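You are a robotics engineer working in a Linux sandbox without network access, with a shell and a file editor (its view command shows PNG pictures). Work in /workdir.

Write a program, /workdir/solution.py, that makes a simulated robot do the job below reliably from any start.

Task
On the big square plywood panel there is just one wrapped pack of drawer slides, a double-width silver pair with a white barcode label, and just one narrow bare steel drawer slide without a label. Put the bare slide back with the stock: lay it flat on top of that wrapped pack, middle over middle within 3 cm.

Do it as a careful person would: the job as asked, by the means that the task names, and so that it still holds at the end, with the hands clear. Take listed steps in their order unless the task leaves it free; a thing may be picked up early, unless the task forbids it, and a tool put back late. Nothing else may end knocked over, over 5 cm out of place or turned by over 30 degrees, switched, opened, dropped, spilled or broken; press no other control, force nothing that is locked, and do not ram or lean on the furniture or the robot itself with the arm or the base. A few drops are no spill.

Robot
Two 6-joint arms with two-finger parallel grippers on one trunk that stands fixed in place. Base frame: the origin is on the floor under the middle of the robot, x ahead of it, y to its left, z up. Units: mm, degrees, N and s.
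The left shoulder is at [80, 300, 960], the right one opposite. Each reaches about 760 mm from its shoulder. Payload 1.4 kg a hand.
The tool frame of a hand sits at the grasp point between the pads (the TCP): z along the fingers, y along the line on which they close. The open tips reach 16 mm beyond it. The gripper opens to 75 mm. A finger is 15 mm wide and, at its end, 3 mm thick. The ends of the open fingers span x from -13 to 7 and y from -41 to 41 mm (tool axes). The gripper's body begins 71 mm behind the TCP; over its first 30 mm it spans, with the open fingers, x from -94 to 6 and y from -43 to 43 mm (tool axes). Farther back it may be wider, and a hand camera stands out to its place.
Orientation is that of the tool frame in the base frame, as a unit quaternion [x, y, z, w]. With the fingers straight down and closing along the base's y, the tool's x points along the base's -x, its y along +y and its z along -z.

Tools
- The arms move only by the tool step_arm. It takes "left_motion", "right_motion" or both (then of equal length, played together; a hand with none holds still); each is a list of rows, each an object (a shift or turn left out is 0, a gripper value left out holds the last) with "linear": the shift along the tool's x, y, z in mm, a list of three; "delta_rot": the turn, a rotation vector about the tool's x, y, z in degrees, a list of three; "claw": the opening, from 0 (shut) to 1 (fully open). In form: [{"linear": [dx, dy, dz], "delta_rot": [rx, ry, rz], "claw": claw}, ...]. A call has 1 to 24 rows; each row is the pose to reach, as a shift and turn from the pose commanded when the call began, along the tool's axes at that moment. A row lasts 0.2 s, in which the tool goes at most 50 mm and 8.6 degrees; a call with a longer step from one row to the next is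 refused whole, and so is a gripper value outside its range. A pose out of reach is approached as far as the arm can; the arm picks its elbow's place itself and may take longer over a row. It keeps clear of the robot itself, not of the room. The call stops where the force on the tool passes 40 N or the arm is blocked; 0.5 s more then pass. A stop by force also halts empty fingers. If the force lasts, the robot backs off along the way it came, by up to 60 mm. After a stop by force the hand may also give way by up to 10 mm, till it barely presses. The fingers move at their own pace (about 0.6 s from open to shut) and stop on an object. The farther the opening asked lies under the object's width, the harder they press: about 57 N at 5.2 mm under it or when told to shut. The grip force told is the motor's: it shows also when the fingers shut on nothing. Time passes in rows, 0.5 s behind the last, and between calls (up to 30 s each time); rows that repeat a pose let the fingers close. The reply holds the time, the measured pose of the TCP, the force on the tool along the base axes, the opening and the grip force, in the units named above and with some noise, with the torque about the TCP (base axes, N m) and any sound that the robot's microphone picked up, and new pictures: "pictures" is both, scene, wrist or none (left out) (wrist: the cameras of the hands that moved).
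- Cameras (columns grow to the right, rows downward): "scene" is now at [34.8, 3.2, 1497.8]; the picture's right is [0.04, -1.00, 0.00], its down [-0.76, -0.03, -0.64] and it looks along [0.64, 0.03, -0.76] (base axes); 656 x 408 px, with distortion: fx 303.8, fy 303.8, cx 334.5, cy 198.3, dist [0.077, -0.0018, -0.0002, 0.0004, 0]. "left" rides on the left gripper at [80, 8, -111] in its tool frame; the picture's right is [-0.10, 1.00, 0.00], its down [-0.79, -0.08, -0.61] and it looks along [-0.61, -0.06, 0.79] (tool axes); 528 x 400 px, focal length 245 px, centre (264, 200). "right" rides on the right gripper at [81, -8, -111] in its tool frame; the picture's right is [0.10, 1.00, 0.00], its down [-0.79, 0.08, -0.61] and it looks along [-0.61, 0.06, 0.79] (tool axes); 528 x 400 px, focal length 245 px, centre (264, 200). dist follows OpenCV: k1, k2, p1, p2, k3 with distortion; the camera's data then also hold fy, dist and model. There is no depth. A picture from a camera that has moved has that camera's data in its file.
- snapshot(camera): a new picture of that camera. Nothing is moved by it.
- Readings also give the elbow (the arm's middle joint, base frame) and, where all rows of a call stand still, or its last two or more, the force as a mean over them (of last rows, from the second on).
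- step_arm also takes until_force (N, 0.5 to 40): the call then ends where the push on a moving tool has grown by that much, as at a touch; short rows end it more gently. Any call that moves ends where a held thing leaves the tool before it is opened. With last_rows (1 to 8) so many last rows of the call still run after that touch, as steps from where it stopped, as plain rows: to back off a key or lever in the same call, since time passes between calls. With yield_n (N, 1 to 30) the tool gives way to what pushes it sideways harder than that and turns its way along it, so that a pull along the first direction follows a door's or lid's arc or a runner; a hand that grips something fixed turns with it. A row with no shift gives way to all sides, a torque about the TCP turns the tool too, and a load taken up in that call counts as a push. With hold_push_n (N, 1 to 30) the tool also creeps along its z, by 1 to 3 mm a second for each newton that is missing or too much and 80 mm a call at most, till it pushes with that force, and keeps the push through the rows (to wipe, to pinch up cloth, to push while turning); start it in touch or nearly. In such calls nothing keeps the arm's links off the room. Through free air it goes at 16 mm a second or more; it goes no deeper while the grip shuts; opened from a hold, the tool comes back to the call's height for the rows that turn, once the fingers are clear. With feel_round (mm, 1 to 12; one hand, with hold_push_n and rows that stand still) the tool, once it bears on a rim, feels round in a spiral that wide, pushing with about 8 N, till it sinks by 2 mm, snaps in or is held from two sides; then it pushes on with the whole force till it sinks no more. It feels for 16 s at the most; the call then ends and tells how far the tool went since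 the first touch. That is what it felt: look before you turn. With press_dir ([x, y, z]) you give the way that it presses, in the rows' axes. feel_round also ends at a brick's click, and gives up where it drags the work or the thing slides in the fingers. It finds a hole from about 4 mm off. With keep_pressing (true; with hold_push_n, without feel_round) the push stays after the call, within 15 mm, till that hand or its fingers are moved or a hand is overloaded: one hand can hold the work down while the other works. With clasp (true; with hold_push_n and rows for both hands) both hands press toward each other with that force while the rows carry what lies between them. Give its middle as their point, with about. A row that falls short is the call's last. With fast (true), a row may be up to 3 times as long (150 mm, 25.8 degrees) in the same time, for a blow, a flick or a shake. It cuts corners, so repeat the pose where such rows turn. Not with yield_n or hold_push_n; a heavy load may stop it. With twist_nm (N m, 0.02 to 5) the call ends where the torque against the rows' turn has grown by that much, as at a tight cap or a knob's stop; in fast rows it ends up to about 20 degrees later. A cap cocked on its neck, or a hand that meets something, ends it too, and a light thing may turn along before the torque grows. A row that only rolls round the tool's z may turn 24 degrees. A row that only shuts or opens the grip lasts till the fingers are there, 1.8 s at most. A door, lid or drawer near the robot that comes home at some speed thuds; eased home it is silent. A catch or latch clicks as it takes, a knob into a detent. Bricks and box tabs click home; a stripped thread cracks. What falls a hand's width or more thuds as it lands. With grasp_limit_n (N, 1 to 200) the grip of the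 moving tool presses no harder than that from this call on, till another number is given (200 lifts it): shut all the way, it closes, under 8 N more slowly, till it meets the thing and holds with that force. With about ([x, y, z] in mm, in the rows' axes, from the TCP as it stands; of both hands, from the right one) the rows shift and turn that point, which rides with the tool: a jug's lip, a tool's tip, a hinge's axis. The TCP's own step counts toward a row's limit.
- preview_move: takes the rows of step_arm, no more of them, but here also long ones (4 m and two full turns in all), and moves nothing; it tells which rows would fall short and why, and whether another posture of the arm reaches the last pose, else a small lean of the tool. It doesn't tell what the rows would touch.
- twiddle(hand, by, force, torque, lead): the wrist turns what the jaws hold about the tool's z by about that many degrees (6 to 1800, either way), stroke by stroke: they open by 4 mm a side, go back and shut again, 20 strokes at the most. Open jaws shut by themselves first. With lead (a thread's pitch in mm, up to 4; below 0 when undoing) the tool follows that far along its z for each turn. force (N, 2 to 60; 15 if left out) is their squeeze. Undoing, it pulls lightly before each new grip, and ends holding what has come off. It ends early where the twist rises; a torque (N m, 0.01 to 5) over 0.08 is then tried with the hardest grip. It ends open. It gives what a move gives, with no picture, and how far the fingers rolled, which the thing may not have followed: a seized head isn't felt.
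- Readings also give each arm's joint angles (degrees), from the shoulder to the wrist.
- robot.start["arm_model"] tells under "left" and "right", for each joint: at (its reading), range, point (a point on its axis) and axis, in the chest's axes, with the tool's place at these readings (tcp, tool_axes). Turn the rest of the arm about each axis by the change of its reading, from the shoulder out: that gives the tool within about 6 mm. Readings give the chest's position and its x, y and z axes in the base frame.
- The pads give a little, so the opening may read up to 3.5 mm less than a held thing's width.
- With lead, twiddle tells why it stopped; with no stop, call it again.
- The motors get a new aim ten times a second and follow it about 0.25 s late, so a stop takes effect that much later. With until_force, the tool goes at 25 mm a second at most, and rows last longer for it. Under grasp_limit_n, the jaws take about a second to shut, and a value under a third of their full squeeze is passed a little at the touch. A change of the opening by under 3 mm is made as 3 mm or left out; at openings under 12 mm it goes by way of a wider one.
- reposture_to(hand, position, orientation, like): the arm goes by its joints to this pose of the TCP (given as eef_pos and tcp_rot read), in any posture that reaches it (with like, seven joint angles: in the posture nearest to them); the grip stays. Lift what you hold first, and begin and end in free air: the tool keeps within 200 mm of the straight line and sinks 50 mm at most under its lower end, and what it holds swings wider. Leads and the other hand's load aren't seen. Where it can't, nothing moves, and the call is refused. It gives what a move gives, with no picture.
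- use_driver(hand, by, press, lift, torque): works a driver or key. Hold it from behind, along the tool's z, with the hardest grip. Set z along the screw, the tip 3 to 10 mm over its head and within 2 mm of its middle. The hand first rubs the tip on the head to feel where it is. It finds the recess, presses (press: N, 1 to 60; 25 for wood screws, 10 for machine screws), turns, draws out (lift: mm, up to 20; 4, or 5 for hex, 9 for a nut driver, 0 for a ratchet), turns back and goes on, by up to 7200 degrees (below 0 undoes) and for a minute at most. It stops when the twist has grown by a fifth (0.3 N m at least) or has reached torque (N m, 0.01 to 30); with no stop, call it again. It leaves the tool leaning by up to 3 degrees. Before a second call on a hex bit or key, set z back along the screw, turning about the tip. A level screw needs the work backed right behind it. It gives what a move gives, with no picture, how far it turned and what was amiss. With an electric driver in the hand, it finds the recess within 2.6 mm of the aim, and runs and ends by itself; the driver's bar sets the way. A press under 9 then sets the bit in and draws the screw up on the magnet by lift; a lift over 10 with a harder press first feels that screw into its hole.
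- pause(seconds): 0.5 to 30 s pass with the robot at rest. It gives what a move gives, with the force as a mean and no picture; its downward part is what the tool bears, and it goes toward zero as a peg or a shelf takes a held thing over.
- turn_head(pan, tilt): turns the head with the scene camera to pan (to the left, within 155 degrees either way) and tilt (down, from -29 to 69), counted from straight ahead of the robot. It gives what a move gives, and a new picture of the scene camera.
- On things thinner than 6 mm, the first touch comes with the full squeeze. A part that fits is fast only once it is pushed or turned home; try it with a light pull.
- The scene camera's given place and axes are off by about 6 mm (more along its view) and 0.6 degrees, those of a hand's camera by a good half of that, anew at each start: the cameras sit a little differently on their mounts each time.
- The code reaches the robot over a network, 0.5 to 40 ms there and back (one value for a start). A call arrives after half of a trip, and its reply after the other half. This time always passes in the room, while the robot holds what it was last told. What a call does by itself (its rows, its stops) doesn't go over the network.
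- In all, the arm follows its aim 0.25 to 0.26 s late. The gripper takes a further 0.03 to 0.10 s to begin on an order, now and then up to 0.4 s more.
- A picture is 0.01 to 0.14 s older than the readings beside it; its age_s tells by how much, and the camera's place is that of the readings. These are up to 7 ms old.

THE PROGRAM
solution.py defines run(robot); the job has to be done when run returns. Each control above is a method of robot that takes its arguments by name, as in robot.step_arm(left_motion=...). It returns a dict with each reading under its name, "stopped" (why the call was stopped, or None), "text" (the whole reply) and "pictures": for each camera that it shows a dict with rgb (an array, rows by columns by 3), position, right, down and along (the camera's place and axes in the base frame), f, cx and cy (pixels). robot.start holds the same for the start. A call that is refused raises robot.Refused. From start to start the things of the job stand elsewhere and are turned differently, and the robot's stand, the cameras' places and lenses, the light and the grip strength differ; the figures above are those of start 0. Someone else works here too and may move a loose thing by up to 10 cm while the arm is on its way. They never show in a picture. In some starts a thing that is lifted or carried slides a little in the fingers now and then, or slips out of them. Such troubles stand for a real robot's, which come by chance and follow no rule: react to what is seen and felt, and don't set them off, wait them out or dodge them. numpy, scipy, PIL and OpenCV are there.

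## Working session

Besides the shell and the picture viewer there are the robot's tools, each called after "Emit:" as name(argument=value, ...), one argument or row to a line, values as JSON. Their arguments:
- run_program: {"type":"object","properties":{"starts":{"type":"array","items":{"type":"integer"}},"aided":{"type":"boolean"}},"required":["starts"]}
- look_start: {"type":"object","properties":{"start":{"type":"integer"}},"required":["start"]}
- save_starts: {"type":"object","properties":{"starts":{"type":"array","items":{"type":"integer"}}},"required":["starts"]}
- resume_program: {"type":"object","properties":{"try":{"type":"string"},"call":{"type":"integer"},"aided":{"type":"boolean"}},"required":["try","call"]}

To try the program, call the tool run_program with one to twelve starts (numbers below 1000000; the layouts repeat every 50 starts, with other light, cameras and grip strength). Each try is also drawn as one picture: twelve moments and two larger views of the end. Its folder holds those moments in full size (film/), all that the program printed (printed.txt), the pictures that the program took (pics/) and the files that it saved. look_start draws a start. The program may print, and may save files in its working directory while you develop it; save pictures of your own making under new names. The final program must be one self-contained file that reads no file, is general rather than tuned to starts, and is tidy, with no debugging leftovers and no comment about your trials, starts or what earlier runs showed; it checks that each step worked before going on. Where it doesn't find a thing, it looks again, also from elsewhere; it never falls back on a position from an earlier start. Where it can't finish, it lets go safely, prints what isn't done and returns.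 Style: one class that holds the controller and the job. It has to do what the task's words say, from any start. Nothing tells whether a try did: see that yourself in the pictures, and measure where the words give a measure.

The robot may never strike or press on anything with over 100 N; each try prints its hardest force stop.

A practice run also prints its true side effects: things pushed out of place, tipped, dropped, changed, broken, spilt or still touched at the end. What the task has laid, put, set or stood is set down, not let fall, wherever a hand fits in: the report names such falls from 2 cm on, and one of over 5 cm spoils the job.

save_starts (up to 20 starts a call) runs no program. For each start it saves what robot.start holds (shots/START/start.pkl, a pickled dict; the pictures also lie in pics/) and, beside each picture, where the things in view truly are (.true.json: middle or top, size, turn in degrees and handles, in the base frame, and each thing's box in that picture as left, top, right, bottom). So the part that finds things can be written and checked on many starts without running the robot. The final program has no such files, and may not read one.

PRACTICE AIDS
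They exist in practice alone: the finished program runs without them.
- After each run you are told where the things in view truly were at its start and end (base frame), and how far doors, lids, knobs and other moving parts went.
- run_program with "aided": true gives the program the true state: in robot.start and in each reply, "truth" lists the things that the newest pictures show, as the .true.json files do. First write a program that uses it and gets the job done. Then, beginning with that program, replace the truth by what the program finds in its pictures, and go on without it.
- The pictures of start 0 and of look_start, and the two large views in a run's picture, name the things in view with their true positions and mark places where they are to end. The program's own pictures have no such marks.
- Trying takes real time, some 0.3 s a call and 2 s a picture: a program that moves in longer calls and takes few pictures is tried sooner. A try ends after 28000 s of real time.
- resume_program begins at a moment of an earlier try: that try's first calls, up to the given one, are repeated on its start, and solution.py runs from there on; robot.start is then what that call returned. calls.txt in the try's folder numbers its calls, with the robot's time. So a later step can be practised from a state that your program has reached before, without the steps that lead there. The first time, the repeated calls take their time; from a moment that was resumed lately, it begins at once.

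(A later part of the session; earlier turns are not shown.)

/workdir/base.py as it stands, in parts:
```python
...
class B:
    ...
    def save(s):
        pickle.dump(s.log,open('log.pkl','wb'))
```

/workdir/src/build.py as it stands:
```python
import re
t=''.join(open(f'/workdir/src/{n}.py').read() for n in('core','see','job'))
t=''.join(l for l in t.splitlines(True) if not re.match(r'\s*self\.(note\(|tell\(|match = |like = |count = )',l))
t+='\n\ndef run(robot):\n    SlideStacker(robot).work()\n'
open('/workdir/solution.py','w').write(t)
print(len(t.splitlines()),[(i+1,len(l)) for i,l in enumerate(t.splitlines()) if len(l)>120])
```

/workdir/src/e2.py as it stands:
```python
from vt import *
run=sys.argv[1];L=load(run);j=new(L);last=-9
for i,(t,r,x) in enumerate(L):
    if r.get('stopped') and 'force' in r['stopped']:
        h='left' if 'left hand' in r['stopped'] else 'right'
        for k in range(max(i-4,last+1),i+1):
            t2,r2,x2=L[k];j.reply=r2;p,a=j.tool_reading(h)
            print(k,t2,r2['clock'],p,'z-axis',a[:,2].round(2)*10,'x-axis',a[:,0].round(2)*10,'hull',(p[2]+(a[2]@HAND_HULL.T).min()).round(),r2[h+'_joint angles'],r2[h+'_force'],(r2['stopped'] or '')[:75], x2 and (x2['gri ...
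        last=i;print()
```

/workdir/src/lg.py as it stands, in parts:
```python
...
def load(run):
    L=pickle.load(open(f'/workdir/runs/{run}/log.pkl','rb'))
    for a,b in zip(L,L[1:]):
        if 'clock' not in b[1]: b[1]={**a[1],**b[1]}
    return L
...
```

```bash
cd /workdir/src; python e2.py 031_start312; cat ../runs/031_start312/printed.txt | cut -c1-220 | head -120
```

```text
31 step_arm 66.3 [ 509.3  133.5 1046.9] z-axis [ 3.7 -1.8 -9.1] x-axis [ 0.8  9.8 -1.7] hull 1093.0 [25.0, 30.8, 0.0, 53.0, 71.5, 89.6, -67.6] [6.7, -2.2, 3.2]  None
32 step_arm 67.6 [ 509.4  132.4 1000.8] z-axis [ 2.8 -1.8 -9.4] x-axis [ 0.7  9.8 -1.7] hull 1054.0 [24.3, 34.7, 0.0, 55.7, 70.6, 87.1, -67.7] [-1.5, 0.8, -0.1]  None
33 hover 68.4 [511.6 132.  995.2] z-axis [ 2.7 -1.7 -9.5] x-axis [ 0.6  9.8 -1.6] hull 1049.0 [24.2, 35.6, 0.0, 55.4, 70.5, 87.2, -67.8] [-10.6, 5.1, -4.8]  (('left', 10, 0, 45.0), array([515.6, 127.4, 932. , -91.1,   8. ,   0. ]))
34 step_arm 70.1 [514.9 131.  963.6] z-axis [ 1.4 -1.7 -9.8] x-axis [ 0.4  9.8 -1.7] hull 1025.0 [23.1, 45.5, 0.0, 44.3, 78.9, 83.9, -67.9] [-6.8, 1.4, -2.0]  None
35 step_arm 71.2 [515.4 131.  953.3] z-axis [ 1.3 -1.7 -9.8] x-axis [ 0.5  9.8 -1.7] hull 1016.0 [23.0, 45.7, 0.0, 46.4, 77.3, 83.7, -68.4] [-0.5, -0.2, 0.5] stopped in row 3 (left hand): the force on the tool passed its limit at 40  None

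S [524 -108 932  90] m0.55 e58 gap 34 miss [-235 -240] TRUE [-242 -247] z938 t0 yaw34 abs[-3 2]
 plan shift ('left', -15, 195) -4 [523 131  90  -8] DRAG [-10.  -0.]
 hover n0 w[1 0]/0.89
S [515 127 932 88] m0.53 e50 gap 46 miss [-244  -4] TRUE [-252  -9] z938 t0 yaw33 abs[-2 0]
 plan lay ('left', 10, 0) 8 [ 765  132 -123   64] 
 hover n0 w[1 0]/0.98
Trying again: stopped in row 3 (left hand): the force on the tool passed its limit at 40 N (the readings are from after the stop); the commanded pose is now the measured one
S [515 125 932 89] m0.53 e50 gap 46 miss [-245  -6] TRUE [-252  -9] z938 t0 yaw33 abs[-2 -1]
 plan lay ('left', 10, 0) 8 [ 765  132 -123   62] 
 hover n0 w[2 0]/0.95
 over [647 129  40] foot 990 z 1010 lag 51
Trying again: stopped in row 4 (left hand): the held thing left the tool; the commanded pose is now the measured one
S [676 111 932 71] m0.76 e211 gap 0 miss [-83 -20] TRUE [-93 -15] z951 t9 yaw13 abs[0 -9]
 plan DRAG [-123.3   41.2]
 hover n0 w[3 0]/0.92
S [535 164 932 61] m0.53 e71 gap 121 miss [-224  32] TRUE [-228  33] z938 t0 yaw6 abs[-6 -4]
 plan lay ('left', -15, 0) 8 [ 764  131 -123   58] DRAG [-21.9  12. ]
 hover n0 w[3 0]/1.15
S [516 171 932 57] m0.55 e51 gap 151 miss [-243  38] TRUE [-245  42] z938 t0 yaw2 abs[-8 -6]
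 plan lay ('left', -20, 0) 4 [ 765  131 -123   58] 
 hover n0 w[3 0]/1.08
 over [663 149  38] foot 997 z 1018 lag 49
Trying again: stopped in row 10 (left hand): the held thing left the tool; the commanded pose is now the measured one
S [762 120 947 54] m0.76 e297 gap 0 miss [ 2 -10] TRUE [ 4 -12] z953 t0 yaw-1 abs[-12 -3]
Done: the slide lies on the pack, 11 mm from its middle, where it came to rest after a slip or a stop.
```

Emit:
run_program(
  starts=[401,404,409,413,417,422,425,429,434,437,438,418],
)

```text
start 401: the program ran to its end; ended at 55 s after 26 calls; force stops 0; side effects: none; picture: runs/033_start401/film.png
truly, at the start (base frame, mm): drawer slide middle [452.0, -190.0, 938.0], turned 90.0 degrees; wrapped drawer slide pack middle [600.0, 26.0, 939.0], turned 86.0 degrees; slide inner rail middle [452.0, -195.0, 942.0], slid to -0.0 (shut 0.0, open 240.0); slide middle rail middle [452.0, -190.0, 936.0], slid to 0.0 (shut 0.0, open 240.0); tape measure middle [650.0, -450.0, 965.0], turned 90.0 degrees
truly, at the end (base frame, mm): drawer slide middle [608.0, 27.0, 953.0], turned 86.0 degrees; wrapped drawer slide pack middle [600.0, 26.0, 939.0], turned 86.0 degrees; tape measure middle [650.0, -450.0, 965.0], turned 90.0 degrees
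truly, parts that move: slide inner rail slides from 0 (shut) to 240 (open) mm: -0 at the start, -0 to -0 on the way, 0 at the end; slide middle rail slides from 0 (shut) to 240 (open) mm: 0 at the start, 0 to 0 on the way, 0 at the end
Done: the slide lies on the pack, 7 mm from its middle.

start 404: the program ran to its end; ended at 53 s after 27 calls; force stops 0; side effects: none; picture: runs/033_start404/film.png
truly, at the start (base frame, mm): drawer slide middle [359.0, -280.0, 938.0], turned 90.0 degrees; wrapped drawer slide pack middle [591.0, -62.0, 939.0], turned 96.0 degrees; slide inner rail middle [359.0, -285.0, 942.0], slid to -0.0 (shut 0.0, open 240.0); slide middle rail middle [359.0, -280.0, 936.0], slid to -0.0 (shut 0.0, open 240.0); tape measure middle [600.0, -400.0, 965.0], turned 90.0 degrees
truly, at the end (base frame, mm): drawer slide middle [595.0, -59.0, 953.0], turned 96.0 degrees; wrapped drawer slide pack middle [591.0, -62.0, 939.0], turned 96.0 degrees; tape measure middle [600.0, -400.0, 965.0], turned 90.0 degrees
truly, parts that move: slide inner rail slides from 0 (shut) to 240 (open) mm: -0 at the start, -0 to -0 on the way, 0 at the end; slide middle rail slides from 0 (shut) to 240 (open) mm: -0 at the start, -0 to -0 on the way, 0 at the end
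Done: the slide lies on the pack, 3 mm from its middle.

start 409: the program ran to its end; ended at 53 s after 26 calls; force stops 0; side effects: none; picture: runs/033_start409/film.png
truly, at the start (base frame, mm): drawer slide middle [430.0, -215.0, 938.0], turned 90.0 degrees; wrapped drawer slide pack middle [588.0, -4.0, 939.0], turned -81.0 degrees; slide inner rail middle [430.0, -220.0, 942.0], slid to -0.0 (shut 0.0, open 240.0); slide middle rail middle [430.0, -215.0, 936.0], slid to -0.0 (shut 0.0, open 240.0); tape measure middle [650.0, -400.0, 965.0], turned 90.0 degrees
truly, at the end (base frame, mm): drawer slide middle [579.0, 6.0, 953.0], turned 101.0 degrees; wrapped drawer slide pack middle [588.0, -4.0, 939.0], turned -81.0 degrees
truly, parts that move: slide inner rail slides from 0 (shut) to 240 (open) mm: -0 at the start, -0 to -0 on the way, 0 at the end; slide middle rail slides from 0 (shut) to 240 (open) mm: -0 at the start, -0 to -0 on the way, 0 at the end
Done: the slide lies on the pack, 12 mm from its middle.

start 413: the program ran to its end; ended at 164 s after 84 calls; force stops 0; side effects: none; picture: runs/033_start413/film.png
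truly, at the start (base frame, mm): drawer slide middle [366.0, -206.0, 938.0], turned 90.0 degrees; wrapped drawer slide pack middle [572.0, 84.0, 939.0], turned 103.0 degrees; slide inner rail middle [366.0, -211.0, 942.0], slid to -0.0 (shut 0.0, open 240.0); slide middle rail middle [366.0, -206.0, 936.0], slid to -0.0 (shut 0.0, open 240.0); tape measure middle [600.0, -400.0, 965.0], turned 90.0 degrees
truly, at the end (base frame, mm): drawer slide middle [558.0, 94.0, 953.0], turned 100.0 degrees; wrapped drawer slide pack middle [572.0, 84.0, 939.0], turned 103.0 degrees; tape measure middle [600.0, -400.0, 965.0], turned 90.0 degrees
truly, parts that move: slide inner rail slides from 0 (shut) to 240 (open) mm: -0 at the start, -0 to -0 on the way, 0 at the end; slide middle rail slides from 0 (shut) to 240 (open) mm: -0 at the start, -0 to -0 on the way, 0 at the end
Trying again: stopped in row 8 (right hand): the held thing left the tool; the commanded pose is now the measured one
Trying again: stopped in row 12 (right hand): the held thing left the tool; the commanded pose is now the measured one
Trying again: stopped in row 4 (right hand): the held thing left the tool; the commanded pose is now the measured one
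Trying again: stopped in row 9 (right hand): the held thing left the tool; the commanded pose is now the measured one
Done: the slide lies on the pack, 19 mm from its middle.

start 417: the program ran to its end; ended at 135 s after 66 calls; force stops 0; side effects: none; picture: runs/033_start417/film.png
truly, at the start (base frame, mm): drawer slide middle [599.0, -84.0, 938.0], turned 90.0 degrees; wrapped drawer slide pack middle [736.0, 82.0, 939.0], turned -101.0 degrees; slide inner rail middle [599.0, -89.0, 942.0], slid to -0.0 (shut 0.0, open 240.0); slide middle rail middle [599.0, -84.0, 936.0], slid to 0.0 (shut 0.0, open 240.0)
truly, at the end (base frame, mm): drawer slide middle [732.0, 73.0, 953.0], turned 76.0 degrees; wrapped drawer slide pack middle [736.0, 82.0, 939.0], turned -101.0 degrees
truly, parts that move: slide inner rail slides from 0 (shut) to 240 (open) mm: -0 at the start, -0 to -0 on the way, 0 at the end; slide middle rail slides from 0 (shut) to 240 (open) mm: 0 at the start, 0 to 0 on the way, 0 at the end
Done: the slide lies on the pack, 9 mm from its middle.

start 422: the program ran to its end; ended at 55 s after 25 calls; force stops 0; side effects: none; picture: runs/033_start422/film.png
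truly, at the start (base frame, mm): drawer slide middle [366.0, -124.0, 938.0], turned 90.0 degrees; wrapped drawer slide pack middle [627.0, 158.0, 939.0], turned 114.0 degrees; slide inner rail middle [366.0, -129.0, 942.0], slid to -0.0 (shut 0.0, open 240.0); tape measure middle [600.0, -400.0, 965.0], turned 90.0 degrees; slide middle rail middle [366.0, -124.0, 936.0], slid to -0.0 (shut 0.0, open 240.0)
truly, at the end (base frame, mm): drawer slide middle [631.0, 161.0, 953.0], turned 113.0 degrees; wrapped drawer slide pack middle [627.0, 158.0, 939.0], turned 114.0 degrees; tape measure middle [600.0, -400.0, 965.0], turned 90.0 degrees
truly, parts that move: slide inner rail slides from 0 (shut) to 240 (open) mm: -0 at the start, -0 to -0 on the way, 0 at the end; slide middle rail slides from 0 (shut) to 240 (open) mm: -0 at the start, -0 to -0 on the way, 0 at the end
Done: the slide lies on the pack, 5 mm from its middle.

start 425: the program ran to its end; ended at 106 s after 51 calls; force stops 0; side effects: none; picture: runs/033_start425/film.png
truly, at the start (base frame, mm): drawer slide middle [544.0, -39.0, 938.0], turned 90.0 degrees; wrapped drawer slide pack middle [812.0, 102.0, 939.0], turned -92.0 degrees; slide inner rail middle [544.0, -44.0, 942.0], slid to -0.0 (shut 0.0, open 240.0); slide middle rail middle [544.0, -39.0, 936.0], slid to 0.0 (shut 0.0, open 240.0); tape measure middle [800.0, -400.0, 965.0], turned 90.0 degrees
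truly, at the end (base frame, mm): drawer slide middle [814.0, 95.0, 953.0], turned 86.0 degrees; wrapped drawer slide pack middle [812.0, 102.0, 939.0], turned -92.0 degrees
truly, parts that move: slide inner rail slides from 0 (shut) to 240 (open) mm: -0 at the start, -0 to -0 on the way, 0 at the end; slide middle rail slides from 0 (shut) to 240 (open) mm: 0 at the start, 0 to 0 on the way, 0 at the end
Done: the slide lies on the pack, 5 mm from its middle.

start 429: the program ran to its end; ended at 60 s after 28 calls; force stops 0; side effects: none; picture: runs/033_start429/film.png
truly, at the start (base frame, mm): drawer slide middle [500.0, -105.0, 938.0], turned 90.0 degrees; wrapped drawer slide pack middle [719.0, -13.0, 939.0], turned 84.0 degrees; slide inner rail middle [500.0, -110.0, 942.0], slid to -0.0 (shut 0.0, open 240.0); slide middle rail middle [500.0, -105.0, 936.0], slid to 0.0 (shut 0.0, open 240.0)
truly, at the end (base frame, mm): drawer slide middle [729.0, -9.0, 953.0], turned 83.0 degrees; wrapped drawer slide pack middle [719.0, -13.0, 939.0], turned 84.0 degrees
truly, parts that move: slide inner rail slides from 0 (shut) to 240 (open) mm: -0 at the start, -0 to -0 on the way, 0 at the end; slide middle rail slides from 0 (shut) to 240 (open) mm: 0 at the start, 0 to 0 on the way, 0 at the end
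Done: the slide lies on the pack, 10 mm from its middle.

start 434: the program ran to its end; ended at 58 s after 27 calls; force stops 0; side effects: none; picture: runs/033_start434/film.png
truly, at the start (base frame, mm): drawer slide middle [369.0, -204.0, 938.0], turned 90.0 degrees; wrapped drawer slide pack middle [515.0, 198.0, 939.0], turned 2.0 degrees; slide inner rail middle [369.0, -209.0, 942.0], slid to 0.0 (shut 0.0, open 240.0); slide middle rail middle [369.0, -204.0, 936.0], slid to 0.0 (shut 0.0, open 240.0); tape measure middle [600.0, -350.0, 965.0], turned 90.0 degrees
truly, at the end (base frame, mm): drawer slide middle [510.0, 211.0, 953.0], turned 3.0 degrees; wrapped drawer slide pack middle [515.0, 198.0, 939.0], turned 2.0 degrees; tape measure middle [600.0, -350.0, 965.0], turned 90.0 degrees
truly, parts that move: slide inner rail slides from 0 (shut) to 240 (open) mm: 0 at the start, 0 to 0 on the way, 0 at the end; slide middle rail slides from 0 (shut) to 240 (open) mm: 0 at the start, 0 to 0 on the way, 0 at the end
Done: the slide lies on the pack, 18 mm from its middle.

start 437: the program ran to its end; ended at 138 s after 68 calls; force stops 0; side effects: none; picture: runs/033_start437/film.png
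truly, at the start (base frame, mm): drawer slide middle [586.0, -141.0, 938.0], turned 90.0 degrees; wrapped drawer slide pack middle [809.0, 101.0, 939.0], turned 77.0 degrees; slide inner rail middle [586.0, -146.0, 942.0], slid to -0.0 (shut 0.0, open 240.0); slide middle rail middle [586.0, -141.0, 936.0], slid to -0.0 (shut 0.0, open 240.0); tape measure middle [800.0, -300.0, 965.0], turned 90.0 degrees
truly, at the end (base frame, mm): drawer slide middle [797.0, 98.0, 953.0], turned 77.0 degrees; wrapped drawer slide pack middle [809.0, 101.0, 939.0], turned 77.0 degrees
truly, parts that move: slide inner rail slides from 0 (shut) to 240 (open) mm: -0 at the start, -0 to -0 on the way, 0 at the end; slide middle rail slides from 0 (shut) to 240 (open) mm: -0 at the start, -0 to -0 on the way, 0 at the end
Done: the slide lies on the pack, 15 mm from its middle.

start 438: the program ran to its end; ended at 121 s after 59 calls; force stops 0; side effects: none; picture: runs/033_start438/film.png
truly, at the start (base frame, mm): drawer slide middle [414.0, -236.0, 938.0], turned 90.0 degrees; wrapped drawer slide pack middle [636.0, 125.0, 939.0], turned -82.0 degrees; slide inner rail middle [414.0, -241.0, 942.0], slid to -0.0 (shut 0.0, open 240.0); slide middle rail middle [414.0, -236.0, 936.0], slid to 0.0 (shut 0.0, open 240.0); tape measure middle [600.0, -400.0, 965.0], turned 90.0 degrees
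truly, at the end (base frame, mm): drawer slide middle [618.0, 125.0, 953.0], turned 99.0 degrees; wrapped drawer slide pack middle [636.0, 125.0, 939.0], turned -82.0 degrees; tape measure middle [600.0, -400.0, 965.0], turned 90.0 degrees
truly, parts that move: slide inner rail slides from 0 (shut) to 240 (open) mm: -0 at the start, -0 to -0 on the way, 0 at the end; slide middle rail slides from 0 (shut) to 240 (open) mm: 0 at the start, 0 to 0 on the way, 0 at the end
Trying again: stopped in row 10 (right hand): the held thing left the tool; the commanded pose is now the measured one
Trying again: stopped in row 7 (right hand): the held thing left the tool; the commanded pose is now the measured one
Done: the slide lies on the pack, 20 mm from its middle.

start 418: the program ran to its end; ended at 53 s after 27 calls; force stops 0; side effects: none; picture: runs/033_start418/film.png
truly, at the start (base frame, mm): drawer slide middle [422.0, -39.0, 938.0], turned 90.0 degrees; wrapped drawer slide pack middle [564.0, -2.0, 939.0], turned 91.0 degrees; tape measure middle [600.0, -400.0, 965.0], turned 90.0 degrees; slide middle rail middle [422.0, -39.0, 936.0], slid to -0.0 (shut 0.0, open 240.0); slide inner rail middle [422.0, -44.0, 942.0], slid to -0.0 (shut 0.0, open 240.0)
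truly, at the end (base frame, mm): drawer slide middle [552.0, 4.0, 953.0], turned 93.0 degrees; wrapped drawer slide pack middle [564.0, -2.0, 939.0], turned 91.0 degrees; tape measure middle [600.0, -400.0, 965.0], turned 90.0 degrees
truly, parts that move: slide middle rail slides from 0 (shut) to 240 (open) mm: -0 at the start, -0 to -0 on the way, 0 at the end; slide inner rail slides from 0 (shut) to 240 (open) mm: -0 at the start, -0 to -0 on the way, 0 at the end
Done: the slide lies on the pack, 12 mm from its middle.
```

View /workdir/runs/033_start413/film.png

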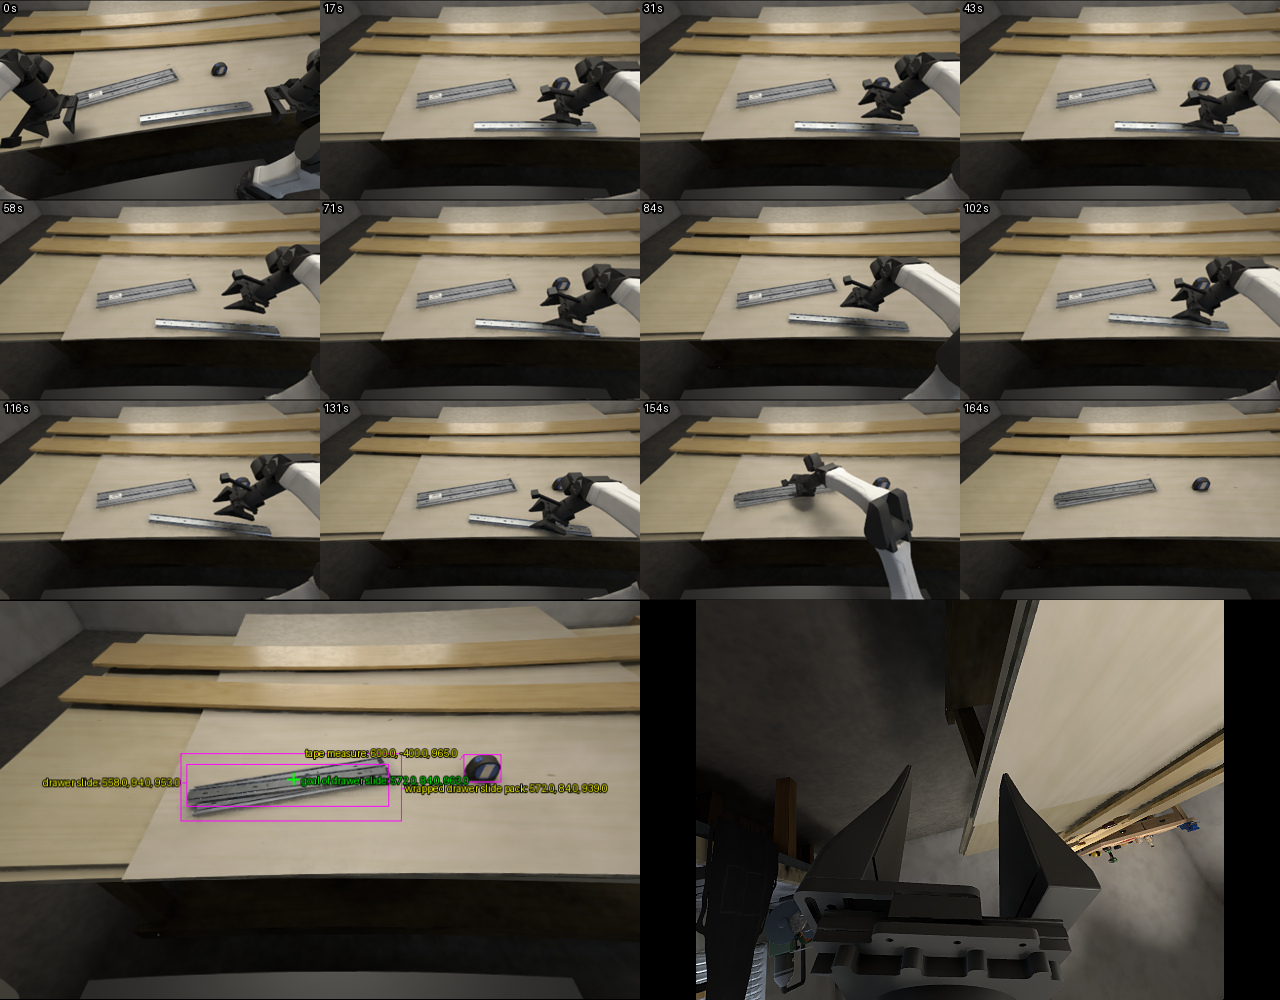

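```bash
cd /workdir; cat runs/033_start413/calls.txt | cut -c1-200; ls runs/033_start413 runs/033_start413/film; grep -c "left the tool" runs/03[0-3]*/printed.txt | grep -v ":0"
```

```text
1 4.1 s step_arm
2 4.8 s reposture_to
3 8.7 s step_arm
4 9.4 s reposture_to
5 10.5 s turn_head
6 17.1 s step_arm
7 18.6 s step_arm
8 19.4 s step_arm
9 20.9 s step_arm
10 22.0 s step_arm
11 22.8 s step_arm
12 23.5 s step_arm
13 24.9 s step_arm
14 27.5 s step_arm
15 28.6 s step_arm
16 30.7 s step_arm
17 35.4 s step_arm
18 36.1 s reposture_to
19 37.1 s turn_head
20 43.5 s step_arm
21 45.0 s step_arm
22 45.7 s step_arm
23 47.3 s step_arm
24 48.4 s step_arm
25 49.3 s step_arm
26 50.0 s step_arm
27 51.6 s step_arm
28 55.0 s step_arm
29 56.1 s step_arm
30 58.3 s step_arm
31 63.2 s step_arm
32 63.9 s reposture_to
33 64.9 s turn_head
34 71.0 s step_arm
35 72.5 s step_arm
36 73.2 s step_arm
37 74.8 s step_arm
38 75.9 s step_arm
39 76.8 s step_arm
40 77.5 s step_arm
41 78.9 s step_arm
42 82.2 s step_arm
43 83.9 s step_arm
44 85.0 s step_arm
45 87.2 s step_arm
46 88.2 s step_arm
47 93.5 s step_arm
48 94.2 s reposture_to
49 95.2 s turn_head
50 101.9 s step_arm
51 103.2 s step_arm
52 103.9 s step_arm
53 105.4 s step_arm
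54 106.5 s step_arm
55 107.5 s step_arm
56 108.2 s step_arm
57 109.6 s step_arm
58 112.4 s step_arm
59 113.5 s step_arm
60 115.6 s step_arm
61 120.7 s step_arm
62 121.4 s reposture_to
63 122.5 s turn_head
64 129.0 s step_arm
65 130.3 s step_arm
66 131.0 s step_arm
67 132.6 s step_arm
68 133.7 s step_arm
69 134.6 s step_arm
70 135.3 s step_arm
71 136.9 s step_arm
72 140.2 s step_arm
73 144.5 s step_arm
74 146.8 s step_arm
75 147.4 s step_arm
76 149.3 s step_arm
77 150.5 s step_arm
78 151.2 s step_arm
79 152.1 s step_arm
80 154.2 s step_arm
81 156.7 s step_arm
82 162.0 s step_arm
83 162.7 s reposture_to
84 163.7 s turn_head
runs/033_start413:
calls.txt
film
film.png
pics
printed.txt
solution.py

runs/033_start413/film:
00_0s.png
01_17s.png
02_31s.png
03_43s.png
04_58s.png
05_71s.png
06_84s.png
07_102s.png
08_116s.png
09_131s.png
10_154s.png
11_164s.png
runs/030_start306/printed.txt:3
runs/031_start311/printed.txt:1
runs/031_start312/printed.txt:2
runs/031_start314/printed.txt:1
runs/032_start330/printed.txt:1
runs/033_start413/printed.txt:4
runs/033_start438/printed.txt:2
```

```bash
cd /workdir/src; cp ../solution.py final_v2.py; cat core.py see.py job.py dev.py > ../solution.py; cat dev.py; cat lg.py
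```

```text
import pickle
np.set_printoptions(precision=1, suppress=True, linewidth=200)


class Spy:
    def __init__(self, robot):
        self.robot, self.start, self.log, self.Refused = robot, robot.start, [["start", robot.start, None]], robot.Refused

    def __getattr__(self, name):
        def call(**kw):
            reply = getattr(self.robot, name)(**kw)
            self.log.append([name, reply, None])
            return reply
        return call


class Dev(SlideStacker):
    def truth(self, name):
        for t in self.reply.get("truth", []):
            if t["name"] == name:
                return t

    def note(self, tag, grip, bar):
        self.robot.log[-1][0] = tag
        self.robot.log[-1][2] = dict(grip=grip, bar=bar.copy(), read=self.bar_reading(grip, bar), aim=self.aim[grip[0]], slide=self.slide, pack=self.pack)
        t = self.truth("drawer slide") if self.reply.get("pictures") else None
        if tag == "hover":
            print(f" hover n{self.count} w{self.sight_error.round().astype(int)}/{self.match:.2f}")
        if tag == "over":
            print(" over", bar[[0, 1, 4]].astype(int), *([f"foot {t['foot_top_z'][0]:.0f} z {t['centre'][2]:.0f}"] if t else []), "lag", round(np.linalg.norm(self.aim[grip[0]][0] - self.tool_reading(grip[0])[0])))

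    def tell(self, step, way):
        print(" plan", *([step[0].__name__, step[1][:3], int(step[2][4]), step[3][[0, 1, 3, 4]].astype(int)] if step else []), "" if way is None else f"DRAG {way}")

    def locate(self, view):
        self.robot.log[-1][0] = "survey"
        super().locate(view)
        s, p = (self.truth(n) for n in ("drawer slide", "wrapped drawer slide pack"))
        out = f"S {self.slide[:4].astype(int)} m{self.match:.2f} e{self.inside_edge(self.slide):.0f} gap {self.clearance(self.slide):.0f} miss {(self.slide - self.pack)[:2].astype(int)}"
        if s and p:
            true = np.array(s["centre"][:2]) - p["centre"][:2]
            out += f" TRUE {true.astype(int)} z{s['centre'][2]:.0f} t{s['tilt']} yaw{self.wrap(s['yaw'] - p['yaw'], 180):.0f} abs{(self.slide[:2] - s['centre'][:2]).astype(int)}"
        print(out.replace("[ ", "[").replace("  ", " "))


def run(robot):
    spy = Spy(robot)
    try:
        Dev(spy).work()
    finally:
        pickle.dump(spy.log, open("log.pkl", "wb"))
import pickle,sys,numpy as np
sys.path.insert(0,'/workdir/src')
np.set_printoptions(precision=1,suppress=True,linewidth=200)
def load(run):
    L=pickle.load(open(f'/workdir/runs/{run}/log.pkl','rb'))
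    for a,b in zip(L,L[1:]):
        if 'clock' not in b[1]: b[1]={**a[1],**b[1]}
    return L
if __name__=='__main__':
    L=load(sys.argv[1]);h=sys.argv[2]
    for i in range(int(sys.argv[3]),int(sys.argv[4])+1):
        tag,r,x=L[i]
        t=[(q['centre'],q['yaw'],q['tilt']) for q in r.get('truth',[]) if q['name']=='drawer slide'] if r.get('pictures') else ''
        print(i,tag,r['clock'],r[h+'_eef_pos'],r[h+'_joint angles'],'F',r[h+'_force'],r[h+'_grip_width'],r['stopped'],t,[l for l in r['text'].split('\n') if 'sound' in l or 'reach' in l or 'heard' in l])
```

Emit:
run_program(
  starts=[413,438],
  aided=true,
)

```text
start 413: the program ran to its end; ended at 85 s after 41 calls; force stops 0; side effects: none; picture: runs/034_start413/film.png
truly, at the start (base frame, mm): drawer slide middle [366.0, -206.0, 938.0], turned 90.0 degrees; wrapped drawer slide pack middle [572.0, 84.0, 939.0], turned 103.0 degrees; slide inner rail middle [366.0, -211.0, 942.0], slid to -0.0 (shut 0.0, open 240.0); slide middle rail middle [366.0, -206.0, 936.0], slid to -0.0 (shut 0.0, open 240.0); tape measure middle [600.0, -400.0, 965.0], turned 90.0 degrees
truly, at the end (base frame, mm): drawer slide middle [565.0, 81.0, 953.0], turned 102.0 degrees; wrapped drawer slide pack middle [572.0, 84.0, 939.0], turned 103.0 degrees; tape measure middle [600.0, -400.0, 965.0], turned 90.0 degrees
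truly, parts that move: slide inner rail slides from 0 (shut) to 240 (open) mm: -0 at the start, -0 to -0 on the way, 0 at the end; slide middle rail slides from 0 (shut) to 240 (open) mm: -0 at the start, -0 to -0 on the way, 0 at the end
S [377 -210 932  90] m0.79 e46 gap 142 miss [-205 -289] TRUE [-206 -290] z938 t0 yaw-13 abs[11 -4]
 plan lay ('right', -20, 0) 0 [587  85 -76  38] DRAG [10.  0.]
 hover n0 w[-16   0]/1.05
Trying again: stopped in row 20 (right hand): the held thing left the tool; the commanded pose is now the measured one
S [574 72 947 99] m0.92 e247 gap 0 miss [-9 -6] TRUE [-7 -7] z953 t0 yaw-4 abs[9 -4]
 plan lay ('left', 35, 0) 8 [584  79 -76  12] DRAG [-123.3  -20.6]
 hover n0 w[-4  2]/0.67
 over [581  77  20] foot 977 z 991 lag 44
S [576 73 947 103] m0.93 e248 gap 0 miss [-7 -5] TRUE [-7 -3] z953 t0 yaw-1 abs[11 -7]
Done: the slide lies on the pack, 9 mm from its middle.

start 438: the program ran to its end; ended at 86 s after 40 calls; force stops 0; side effects: none; picture: runs/034_start438/film.png
truly, at the start (base frame, mm): drawer slide middle [414.0, -236.0, 938.0], turned 90.0 degrees; wrapped drawer slide pack middle [636.0, 125.0, 939.0], turned -82.0 degrees; slide inner rail middle [414.0, -241.0, 942.0], slid to -0.0 (shut 0.0, open 240.0); slide middle rail middle [414.0, -236.0, 936.0], slid to 0.0 (shut 0.0, open 240.0); tape measure middle [600.0, -400.0, 965.0], turned 90.0 degrees
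truly, at the end (base frame, mm): drawer slide middle [640.0, 124.0, 953.0], turned 98.0 degrees; wrapped drawer slide pack middle [636.0, 125.0, 939.0], turned -82.0 degrees; tape measure middle [600.0, -400.0, 965.0], turned 90.0 degrees
truly, parts that move: slide inner rail slides from 0 (shut) to 240 (open) mm: -0 at the start, -0 to -0 on the way, 0 at the end; slide middle rail slides from 0 (shut) to 240 (open) mm: 0 at the start, 0 to 0 on the way, 0 at the end
S [422 -237 932  90] m0.75 e93 gap 161 miss [-217 -356] TRUE [-222 -361] z938 t0 yaw-8 abs[8 -1]
 plan lay ('right', -25, 0) 0 [644 126 -82  54] 
 hover n0 w[-8  0]/1.08
Trying again: stopped in row 13 (right hand): the held thing left the tool; the commanded pose is now the measured one
S [429 -235 932  89] m0.72 e100 gap 151 miss [-210 -355] TRUE [-214 -361] z938 t0 yaw-9 abs[7 0]
 plan lay ('right', -25, 0) 0 [644 126 -82  52] 
 hover n0 w[-6  0]/0.95
 over [438  37  38] foot 953 z 988 lag 58
S [642 120 947 97] m0.88 e317 gap 0 miss [2 0] TRUE [4 -1] z953 t0 yaw0 abs[2 -3]
Done: the slide lies on the pack, 2 mm from its middle.
```

```bash
cd /workdir/src; python - <<'E'
from lg import load
for run,h in (('034_start413','right'),('034_start438','right'),('030_start306',None),('031_start311',None),('031_start314',None),('032_start330',None)):
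    L=load(run)
    print(run)
    for i,(tag,r,x) in enumerate(L):
        if r.get('stopped') and 'left the tool' in r['stopped']:
            h='right' if 'right hand' in r['stopped'] else 'left'
            for j in range(i-3,i+2):
                q=L[j][1]
                print('  ',j,L[j][0],q['clock'],q[h+'_eef_pos'],'w',q[h+'_grip_width'],'ff',q[h+'_finger_force'],'F',q[h+'_force'],(q['stopped'] or '')[:30],[l for l in q['text'].split('\n') if 'sound' in l or 'heard' in l])
            print()
E
```

```text
034_start413
   12 step_arm 23.5 [362.1, -210.9, 948.0] w 75.0 ff 0.0 F [1.9, -2.2, 7.7]  []
   13 grip 24.9 [358.5, -209.7, 947.8] w 45.0 ff 56.3 F [0.8, -2.1, 5.8]  []
   14 step_arm 28.1 [371.9, -202.8, 1007.6] w 44.9 ff 55.5 F [-5.0, -1.5, -9.9]  []
   15 step_arm 33.5 [554.1, 76.9, 1066.2] w 0.0 ff 30.1 F [0.7, 0.6, 0.6] stopped in row 20 (right hand) []
   16 step_arm 34.6 [554.2, 77.0, 1066.2] w 55.3 ff 0.1 F [-1.0, -0.7, -1.1]  []

034_start438
   11 step_arm 23.6 [417.5, -240.0, 949.0] w 74.9 ff 0.1 F [0.4, 0.0, 5.6]  []
   12 step_arm 24.3 [417.5, -239.9, 949.2] w 74.9 ff 0.1 F [1.1, -0.5, 4.2]  []
   13 grip 25.7 [418.3, -239.4, 948.6] w 45.0 ff 49.9 F [0.4, -1.9, 5.3]  []
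   14 step_arm 28.8 [419.1, -227.9, 1026.4] w 0.0 ff 27.0 F [-0.2, -0.4, -2.3] stopped in row 13 (right hand) []
   15 step_arm 29.9 [419.1, -228.9, 1025.8] w 54.7 ff 0.1 F [-1.2, 1.4, -0.2]  []

030_start306
   12 step_arm 24.6 [423.7, -123.2, 947.4] w 74.9 ff 0.0 F [1.7, -1.6, 7.1]  []
   13 step_arm 25.4 [423.6, -122.9, 947.6] w 74.9 ff 0.0 F [-0.1, 0.1, 4.1]  []
   14 grip 26.8 [420.1, -123.8, 947.0] w 45.0 ff 54.4 F [2.0, -0.6, 6.4]  []
   15 step_arm 29.7 [423.4, -117.6, 994.3] w 0.0 ff 41.0 F [-0.6, -0.7, -0.2] stopped in row 9 (right hand): []
   16 step_arm 30.6 [423.5, -117.7, 994.3] w 54.7 ff 0.0 F [1.2, 0.3, 0.8]  []

   29 step_arm 56.7 [416.6, -123.3, 948.0] w 74.5 ff 0.2 F [0.7, -0.8, 4.3]  []
   30 grip 58.1 [413.5, -123.9, 947.2] w 45.0 ff 53.9 F [-0.3, -1.0, 3.5]  []
   31 step_arm 61.3 [411.5, -114.9, 1006.0] w 45.0 ff 54.0 F [-1.7, -1.0, -9.2]  []
   32 step_arm 62.8 [423.4, -65.2, 1034.5] w 0.0 ff 41.2 F [3.3, -0.2, 1.7] stopped in row 4 (right hand): []
   33 step_arm 63.9 [422.9, -65.0, 1034.6] w 55.4 ff 0.0 F [2.2, 0.3, 0.9]  []

   45 step_arm 90.2 [407.3, -94.2, 948.2] w 74.9 ff 0.0 F [5.9, 1.8, 10.3]  []
   46 step_arm 90.9 [407.5, -94.5, 948.4] w 74.9 ff 0.1 F [0.3, 0.2, 5.4]  []
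   47 grip 92.5 [405.6, -94.7, 947.8] w 45.0 ff 53.9 F [-1.4, -1.1, 4.5]  []
   48 step_arm 95.6 [409.8, -92.8, 1008.1] w 0.0 ff 41.5 F [0.9, 0.9, -0.2] stopped in row 10 (right hand) []
   49 step_arm 96.7 [409.8, -92.8, 1008.2] w 55.1 ff 0.0 F [0.5, 0.3, -1.0]  []

031_start311
   34 step_arm 67.3 [366.2, -154.8, 956.7] w 74.9 ff 0.0 F [4.1, -5.5, 6.6]  []
   35 step_arm 68.0 [366.0, -154.8, 956.4] w 74.9 ff 0.0 F [-3.8, 3.5, 1.5]  []
   36 grip 69.5 [368.4, -154.7, 956.2] w 44.9 ff 55.7 F [-5.3, 6.2, 0.9]  []
   37 step_arm 73.5 [384.3, -161.3, 1042.2] w 0.0 ff 41.8 F [-1.0, 4.3, -3.0] stopped in row 16 (left hand): []
   38 step_arm 74.7 [384.7, -161.5, 1047.1] w 55.2 ff 0.1 F [0.7, -2.5, 1.7]  []

031_start314
   14 grip 28.3 [381.2, 136.5, 948.7] w 45.2 ff 54.8 F [-0.3, -0.1, 4.2]  []
   15 step_arm 31.4 [384.0, 137.8, 1004.2] w 45.0 ff 54.2 F [-3.3, 2.1, -8.9]  []
   16 over 34.9 [606.0, 166.6, 1015.3] w 45.0 ff 53.6 F [1.8, -0.9, -4.3]  []
   17 step_arm 37.5 [619.7, 163.8, 1001.7] w 0.0 ff 39.3 F [-0.6, -0.1, -0.9] stopped in row 6 (left hand):  []
   18 step_arm 38.6 [619.8, 163.9, 1001.7] w 55.2 ff 0.1 F [-0.6, -0.2, 0.1]  []

032_start330
   36 step_arm 72.3 [509.4, 70.0, 953.6] w 74.7 ff 0.0 F [5.4, -1.7, 5.5]  []
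   37 step_arm 73.0 [509.4, 70.0, 953.5] w 74.7 ff 0.0 F [4.0, -0.9, 6.4]  []
   38 grip 74.5 [512.2, 69.0, 953.2] w 45.0 ff 51.7 F [6.0, -1.3, 5.6]  []
   39 step_arm 77.7 [526.8, 62.3, 1007.3] w 0.0 ff 36.3 F [0.3, 1.1, -0.6] stopped in row 11 (left hand): []
   40 step_arm 78.8 [526.7, 62.3, 1007.7] w 54.9 ff 0.1 F [-4.9, 1.7, -2.8]  []
```

```bash
cd /workdir/src; python build.py; cmp ../solution.py final_v2.py && echo same; grep -n "truth\|pickle\|open(" ../solution.py
```

```text
953 []
same
```

Emit:
run_program(
  starts=[40,41,42,43,44,45,46,47,48,49],
)

```text
start 40: the program ran to its end; ended at 56 s after 27 calls; force stops 0; side effects: none; picture: runs/035_start40/film.png
truly, at the start (base frame, mm): drawer slide middle [429.0, -2.0, 938.0], turned 90.0 degrees; wrapped drawer slide pack middle [602.0, 79.0, 939.0], turned -76.0 degrees; slide middle rail middle [429.0, -2.0, 936.0], slid to -0.0 (shut 0.0, open 240.0); slide inner rail middle [429.0, -7.0, 942.0], slid to -0.0 (shut 0.0, open 240.0); tape measure middle [600.0, -300.0, 965.0], turned 90.0 degrees
truly, at the end (base frame, mm): drawer slide middle [591.0, 82.0, 953.0], turned 104.0 degrees; wrapped drawer slide pack middle [602.0, 79.0, 939.0], turned -76.0 degrees
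truly, parts that move: slide middle rail slides from 0 (shut) to 240 (open) mm: -0 at the start, -0 to -0 on the way, 0 at the end; slide inner rail slides from 0 (shut) to 240 (open) mm: -0 at the start, -0 to -0 on the way, 0 at the end
Done: the slide lies on the pack, 11 mm from its middle.

start 41: the program ran to its end; ended at 97 s after 47 calls; force stops 0; side effects: none; picture: runs/035_start41/film.png
truly, at the start (base frame, mm): drawer slide middle [457.0, -107.0, 938.0], turned 90.0 degrees; wrapped drawer slide pack middle [593.0, 272.0, 939.0], turned 81.0 degrees; slide inner rail middle [457.0, -112.0, 942.0], slid to -0.0 (shut 0.0, open 240.0); slide middle rail middle [457.0, -107.0, 936.0], slid to -0.0 (shut 0.0, open 240.0); tape measure middle [600.0, -200.0, 965.0], turned 90.0 degrees
truly, at the end (base frame, mm): drawer slide middle [591.0, 277.0, 953.0], turned 82.0 degrees; wrapped drawer slide pack middle [593.0, 272.0, 939.0], turned 81.0 degrees
truly, parts that move: slide inner rail slides from 0 (shut) to 240 (open) mm: -0 at the start, -0 to -0 on the way, 0 at the end; slide middle rail slides from 0 (shut) to 240 (open) mm: -0 at the start, -0 to -0 on the way, 0 at the end
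Done: the slide lies on the pack, 8 mm from its middle.

start 42: the program ran to its end; ended at 136 s after 69 calls; force stops 0; side effects: none; picture: runs/035_start42/film.png
truly, at the start (base frame, mm): drawer slide middle [630.0, -142.0, 938.0], turned 90.0 degrees; wrapped drawer slide pack middle [742.0, 180.0, 939.0], turned -93.0 degrees; slide inner rail middle [630.0, -147.0, 942.0], slid to -0.0 (shut 0.0, open 240.0); slide middle rail middle [630.0, -142.0, 936.0], slid to -0.0 (shut 0.0, open 240.0); tape measure middle [800.0, -300.0, 965.0], turned 90.0 degrees
truly, at the end (base frame, mm): drawer slide middle [739.0, 177.0, 953.0], turned 80.0 degrees; wrapped drawer slide pack middle [742.0, 180.0, 939.0], turned -93.0 degrees
truly, parts that move: slide inner rail slides from 0 (shut) to 240 (open) mm: -0 at the start, -0 to -0 on the way, 0 at the end; slide middle rail slides from 0 (shut) to 240 (open) mm: -0 at the start, -0 to -0 on the way, 0 at the end
Done: the slide lies on the pack, 6 mm from its middle.

start 43: the program ran to its end; ended at 52 s after 27 calls; force stops 0; side effects: none; picture: runs/035_start43/film.png
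truly, at the start (base frame, mm): drawer slide middle [366.0, -144.0, 938.0], turned 90.0 degrees; wrapped drawer slide pack middle [498.0, -16.0, 939.0], turned 90.0 degrees; slide inner rail middle [366.0, -149.0, 942.0], slid to -0.0 (shut 0.0, open 240.0); slide middle rail middle [366.0, -144.0, 936.0], slid to -0.0 (shut 0.0, open 240.0); tape measure middle [600.0, -450.0, 965.0], turned 90.0 degrees
truly, at the end (base frame, mm): drawer slide middle [487.0, -18.0, 953.0], turned 91.0 degrees; wrapped drawer slide pack middle [498.0, -16.0, 939.0], turned 90.0 degrees; tape measure middle [600.0, -450.0, 965.0], turned 90.0 degrees
truly, parts that move: slide inner rail slides from 0 (shut) to 240 (open) mm: -0 at the start, -0 to -0 on the way, 0 at the end; slide middle rail slides from 0 (shut) to 240 (open) mm: -0 at the start, -0 to -0 on the way, 0 at the end
Done: the slide lies on the pack, 9 mm from its middle.

start 44: the program ran to its end; ended at 52 s after 26 calls; force stops 0; side effects: none; picture: runs/035_start44/film.png
truly, at the start (base frame, mm): drawer slide middle [371.0, -236.0, 938.0], turned 90.0 degrees; wrapped drawer slide pack middle [646.0, -108.0, 939.0], turned -94.0 degrees; slide inner rail middle [371.0, -241.0, 942.0], slid to -0.0 (shut 0.0, open 240.0); slide middle rail middle [371.0, -236.0, 936.0], slid to -0.0 (shut 0.0, open 240.0); tape measure middle [600.0, -500.0, 965.0], turned 90.0 degrees
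truly, at the end (base frame, mm): drawer slide middle [651.0, -107.0, 953.0], turned 85.0 degrees; wrapped drawer slide pack middle [646.0, -108.0, 939.0], turned -94.0 degrees; tape measure middle [600.0, -500.0, 965.0], turned 90.0 degrees
truly, parts that move: slide inner rail slides from 0 (shut) to 240 (open) mm: -0 at the start, -0 to -0 on the way, 0 at the end; slide middle rail slides from 0 (shut) to 240 (open) mm: -0 at the start, -0 to -0 on the way, 0 at the end
Done: the slide lies on the pack, 1 mm from its middle.

start 45: the program ran to its end; ended at 53 s after 25 calls; force stops 0; side effects: none; picture: runs/035_start45/film.png
truly, at the start (base frame, mm): drawer slide middle [428.0, -180.0, 938.0], turned 90.0 degrees; wrapped drawer slide pack middle [530.0, 50.0, 939.0], turned 90.0 degrees; slide inner rail middle [428.0, -185.0, 942.0], slid to -0.0 (shut 0.0, open 240.0); slide middle rail middle [428.0, -180.0, 936.0], slid to -0.0 (shut 0.0, open 240.0); tape measure middle [600.0, -400.0, 965.0], turned 90.0 degrees
truly, at the end (base frame, mm): drawer slide middle [530.0, 45.0, 953.0], turned 92.0 degrees; wrapped drawer slide pack middle [530.0, 50.0, 939.0], turned 90.0 degrees; tape measure middle [600.0, -400.0, 965.0], turned 90.0 degrees
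truly, parts that move: slide inner rail slides from 0 (shut) to 240 (open) mm: -0 at the start, -0 to -0 on the way, 0 at the end; slide middle rail slides from 0 (shut) to 240 (open) mm: -0 at the start, -0 to -0 on the way, 0 at the end
Done: the slide lies on the pack, 3 mm from its middle.

start 46: the program ran to its end; ended at 57 s after 27 calls; force stops 0; side effects: none; picture: runs/035_start46/film.png
truly, at the start (base frame, mm): drawer slide middle [453.0, -131.0, 938.0], turned 90.0 degrees; wrapped drawer slide pack middle [664.0, 33.0, 939.0], turned -100.0 degrees; tape measure middle [600.0, -400.0, 965.0], turned 90.0 degrees; slide inner rail middle [453.0, -136.0, 942.0], slid to -0.0 (shut 0.0, open 240.0); slide middle rail middle [453.0, -131.0, 936.0], slid to -0.0 (shut 0.0, open 240.0)
truly, at the end (base frame, mm): drawer slide middle [665.0, 39.0, 953.0], turned 82.0 degrees; wrapped drawer slide pack middle [664.0, 33.0, 939.0], turned -100.0 degrees; tape measure middle [600.0, -400.0, 965.0], turned 90.0 degrees
truly, parts that move: slide inner rail slides from 0 (shut) to 240 (open) mm: -0 at the start, -0 to -0 on the way, 0 at the end; slide middle rail slides from 0 (shut) to 240 (open) mm: -0 at the start, -0 to -0 on the way, 0 at the end
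Done: the slide lies on the pack, 7 mm from its middle.

start 47: the program ran to its end; ended at 138 s after 68 calls; force stops 0; side effects: none; picture: runs/035_start47/film.png
truly, at the start (base frame, mm): drawer slide middle [562.0, -67.0, 938.0], turned 90.0 degrees; wrapped drawer slide pack middle [721.0, 267.0, 939.0], turned -82.0 degrees; slide inner rail middle [562.0, -72.0, 942.0], slid to -0.0 (shut 0.0, open 240.0); slide middle rail middle [562.0, -67.0, 936.0], slid to 0.0 (shut 0.0, open 240.0)
truly, at the end (base frame, mm): drawer slide middle [728.0, 267.0, 953.0], turned 99.0 degrees; wrapped drawer slide pack middle [721.0, 267.0, 939.0], turned -82.0 degrees
truly, parts that move: slide inner rail slides from 0 (shut) to 240 (open) mm: -0 at the start, -0 to -0 on the way, 0 at the end; slide middle rail slides from 0 (shut) to 240 (open) mm: 0 at the start, 0 to 0 on the way, 0 at the end
Done: the slide lies on the pack, 9 mm from its middle.

start 48: the program ran to its end; ended at 91 s after 48 calls; force stops 0; side effects: none; picture: runs/035_start48/film.png
truly, at the start (base frame, mm): drawer slide middle [432.0, -121.0, 938.0], turned 90.0 degrees; wrapped drawer slide pack middle [530.0, 50.0, 939.0], turned 90.0 degrees; tape measure middle [600.0, -400.0, 965.0], turned 90.0 degrees; slide inner rail middle [432.0, -126.0, 942.0], slid to -0.0 (shut 0.0, open 240.0); slide middle rail middle [432.0, -121.0, 936.0], slid to 0.0 (shut 0.0, open 240.0)
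truly, at the end (base frame, mm): drawer slide middle [526.0, 58.0, 953.0], turned 92.0 degrees; wrapped drawer slide pack middle [530.0, 50.0, 939.0], turned 90.0 degrees; tape measure middle [600.0, -400.0, 965.0], turned 90.0 degrees
truly, parts that move: slide inner rail slides from 0 (shut) to 240 (open) mm: -0 at the start, -0 to -0 on the way, 0 at the end; slide middle rail slides from 0 (shut) to 240 (open) mm: 0 at the start, 0 to 0 on the way, 0 at the end
Done: the slide lies on the pack, 6 mm from its middle.

start 49: the program ran to its end; ended at 97 s after 50 calls; force stops 0; side effects: none; picture: runs/035_start49/film.png
truly, at the start (base frame, mm): drawer slide middle [384.0, -148.0, 938.0], turned 90.0 degrees; wrapped drawer slide pack middle [641.0, 210.0, 939.0], turned -106.0 degrees; slide inner rail middle [384.0, -153.0, 942.0], slid to -0.0 (shut 0.0, open 240.0); slide middle rail middle [384.0, -148.0, 936.0], slid to 0.0 (shut 0.0, open 240.0); tape measure middle [600.0, -300.0, 965.0], turned 90.0 degrees
truly, at the end (base frame, mm): drawer slide middle [637.0, 221.0, 953.0], turned 75.0 degrees; wrapped drawer slide pack middle [641.0, 210.0, 939.0], turned -106.0 degrees
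truly, parts that move: slide inner rail slides from 0 (shut) to 240 (open) mm: -0 at the start, -0 to -0 on the way, 0 at the end; slide middle rail slides from 0 (shut) to 240 (open) mm: 0 at the start, 0 to 0 on the way, 0 at the end
Done: the slide lies on the pack, 13 mm from its middle.
```

```bash
cd /workdir; python - <<'E'
from PIL import Image, ImageDraw
import glob
W,H=640,400
sheet=Image.new('RGB',(W*3,H*4))
for k,s in enumerate(range(40,50)):
    f=sorted(glob.glob(f'runs/035_start{s}/film/*.png'))[-1]
    im=Image.open(f).convert('RGB').resize((W,H))
    ImageDraw.Draw(im).text((8,8),f'start {s}',fill=(255,255,0))
    sheet.paste(im,((k%3)*W,(k//3)*H))
sheet.save('/workdir/src/ends.png')
E
cat runs/035_start4*/printed.txt; cmp solution.py runs/035_start49/solution.py && echo "solution.py is the tested file"
```

```text
Done: the slide lies on the pack, 11 mm from its middle.
Done: the slide lies on the pack, 8 mm from its middle.
Done: the slide lies on the pack, 6 mm from its middle.
Done: the slide lies on the pack, 9 mm from its middle.
Done: the slide lies on the pack, 1 mm from its middle.
Done: the slide lies on the pack, 3 mm from its middle.
Done: the slide lies on the pack, 7 mm from its middle.
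Done: the slide lies on the pack, 9 mm from its middle.
Done: the slide lies on the pack, 6 mm from its middle.
Done: the slide lies on the pack, 13 mm from its middle.
solution.py is the tested file
```

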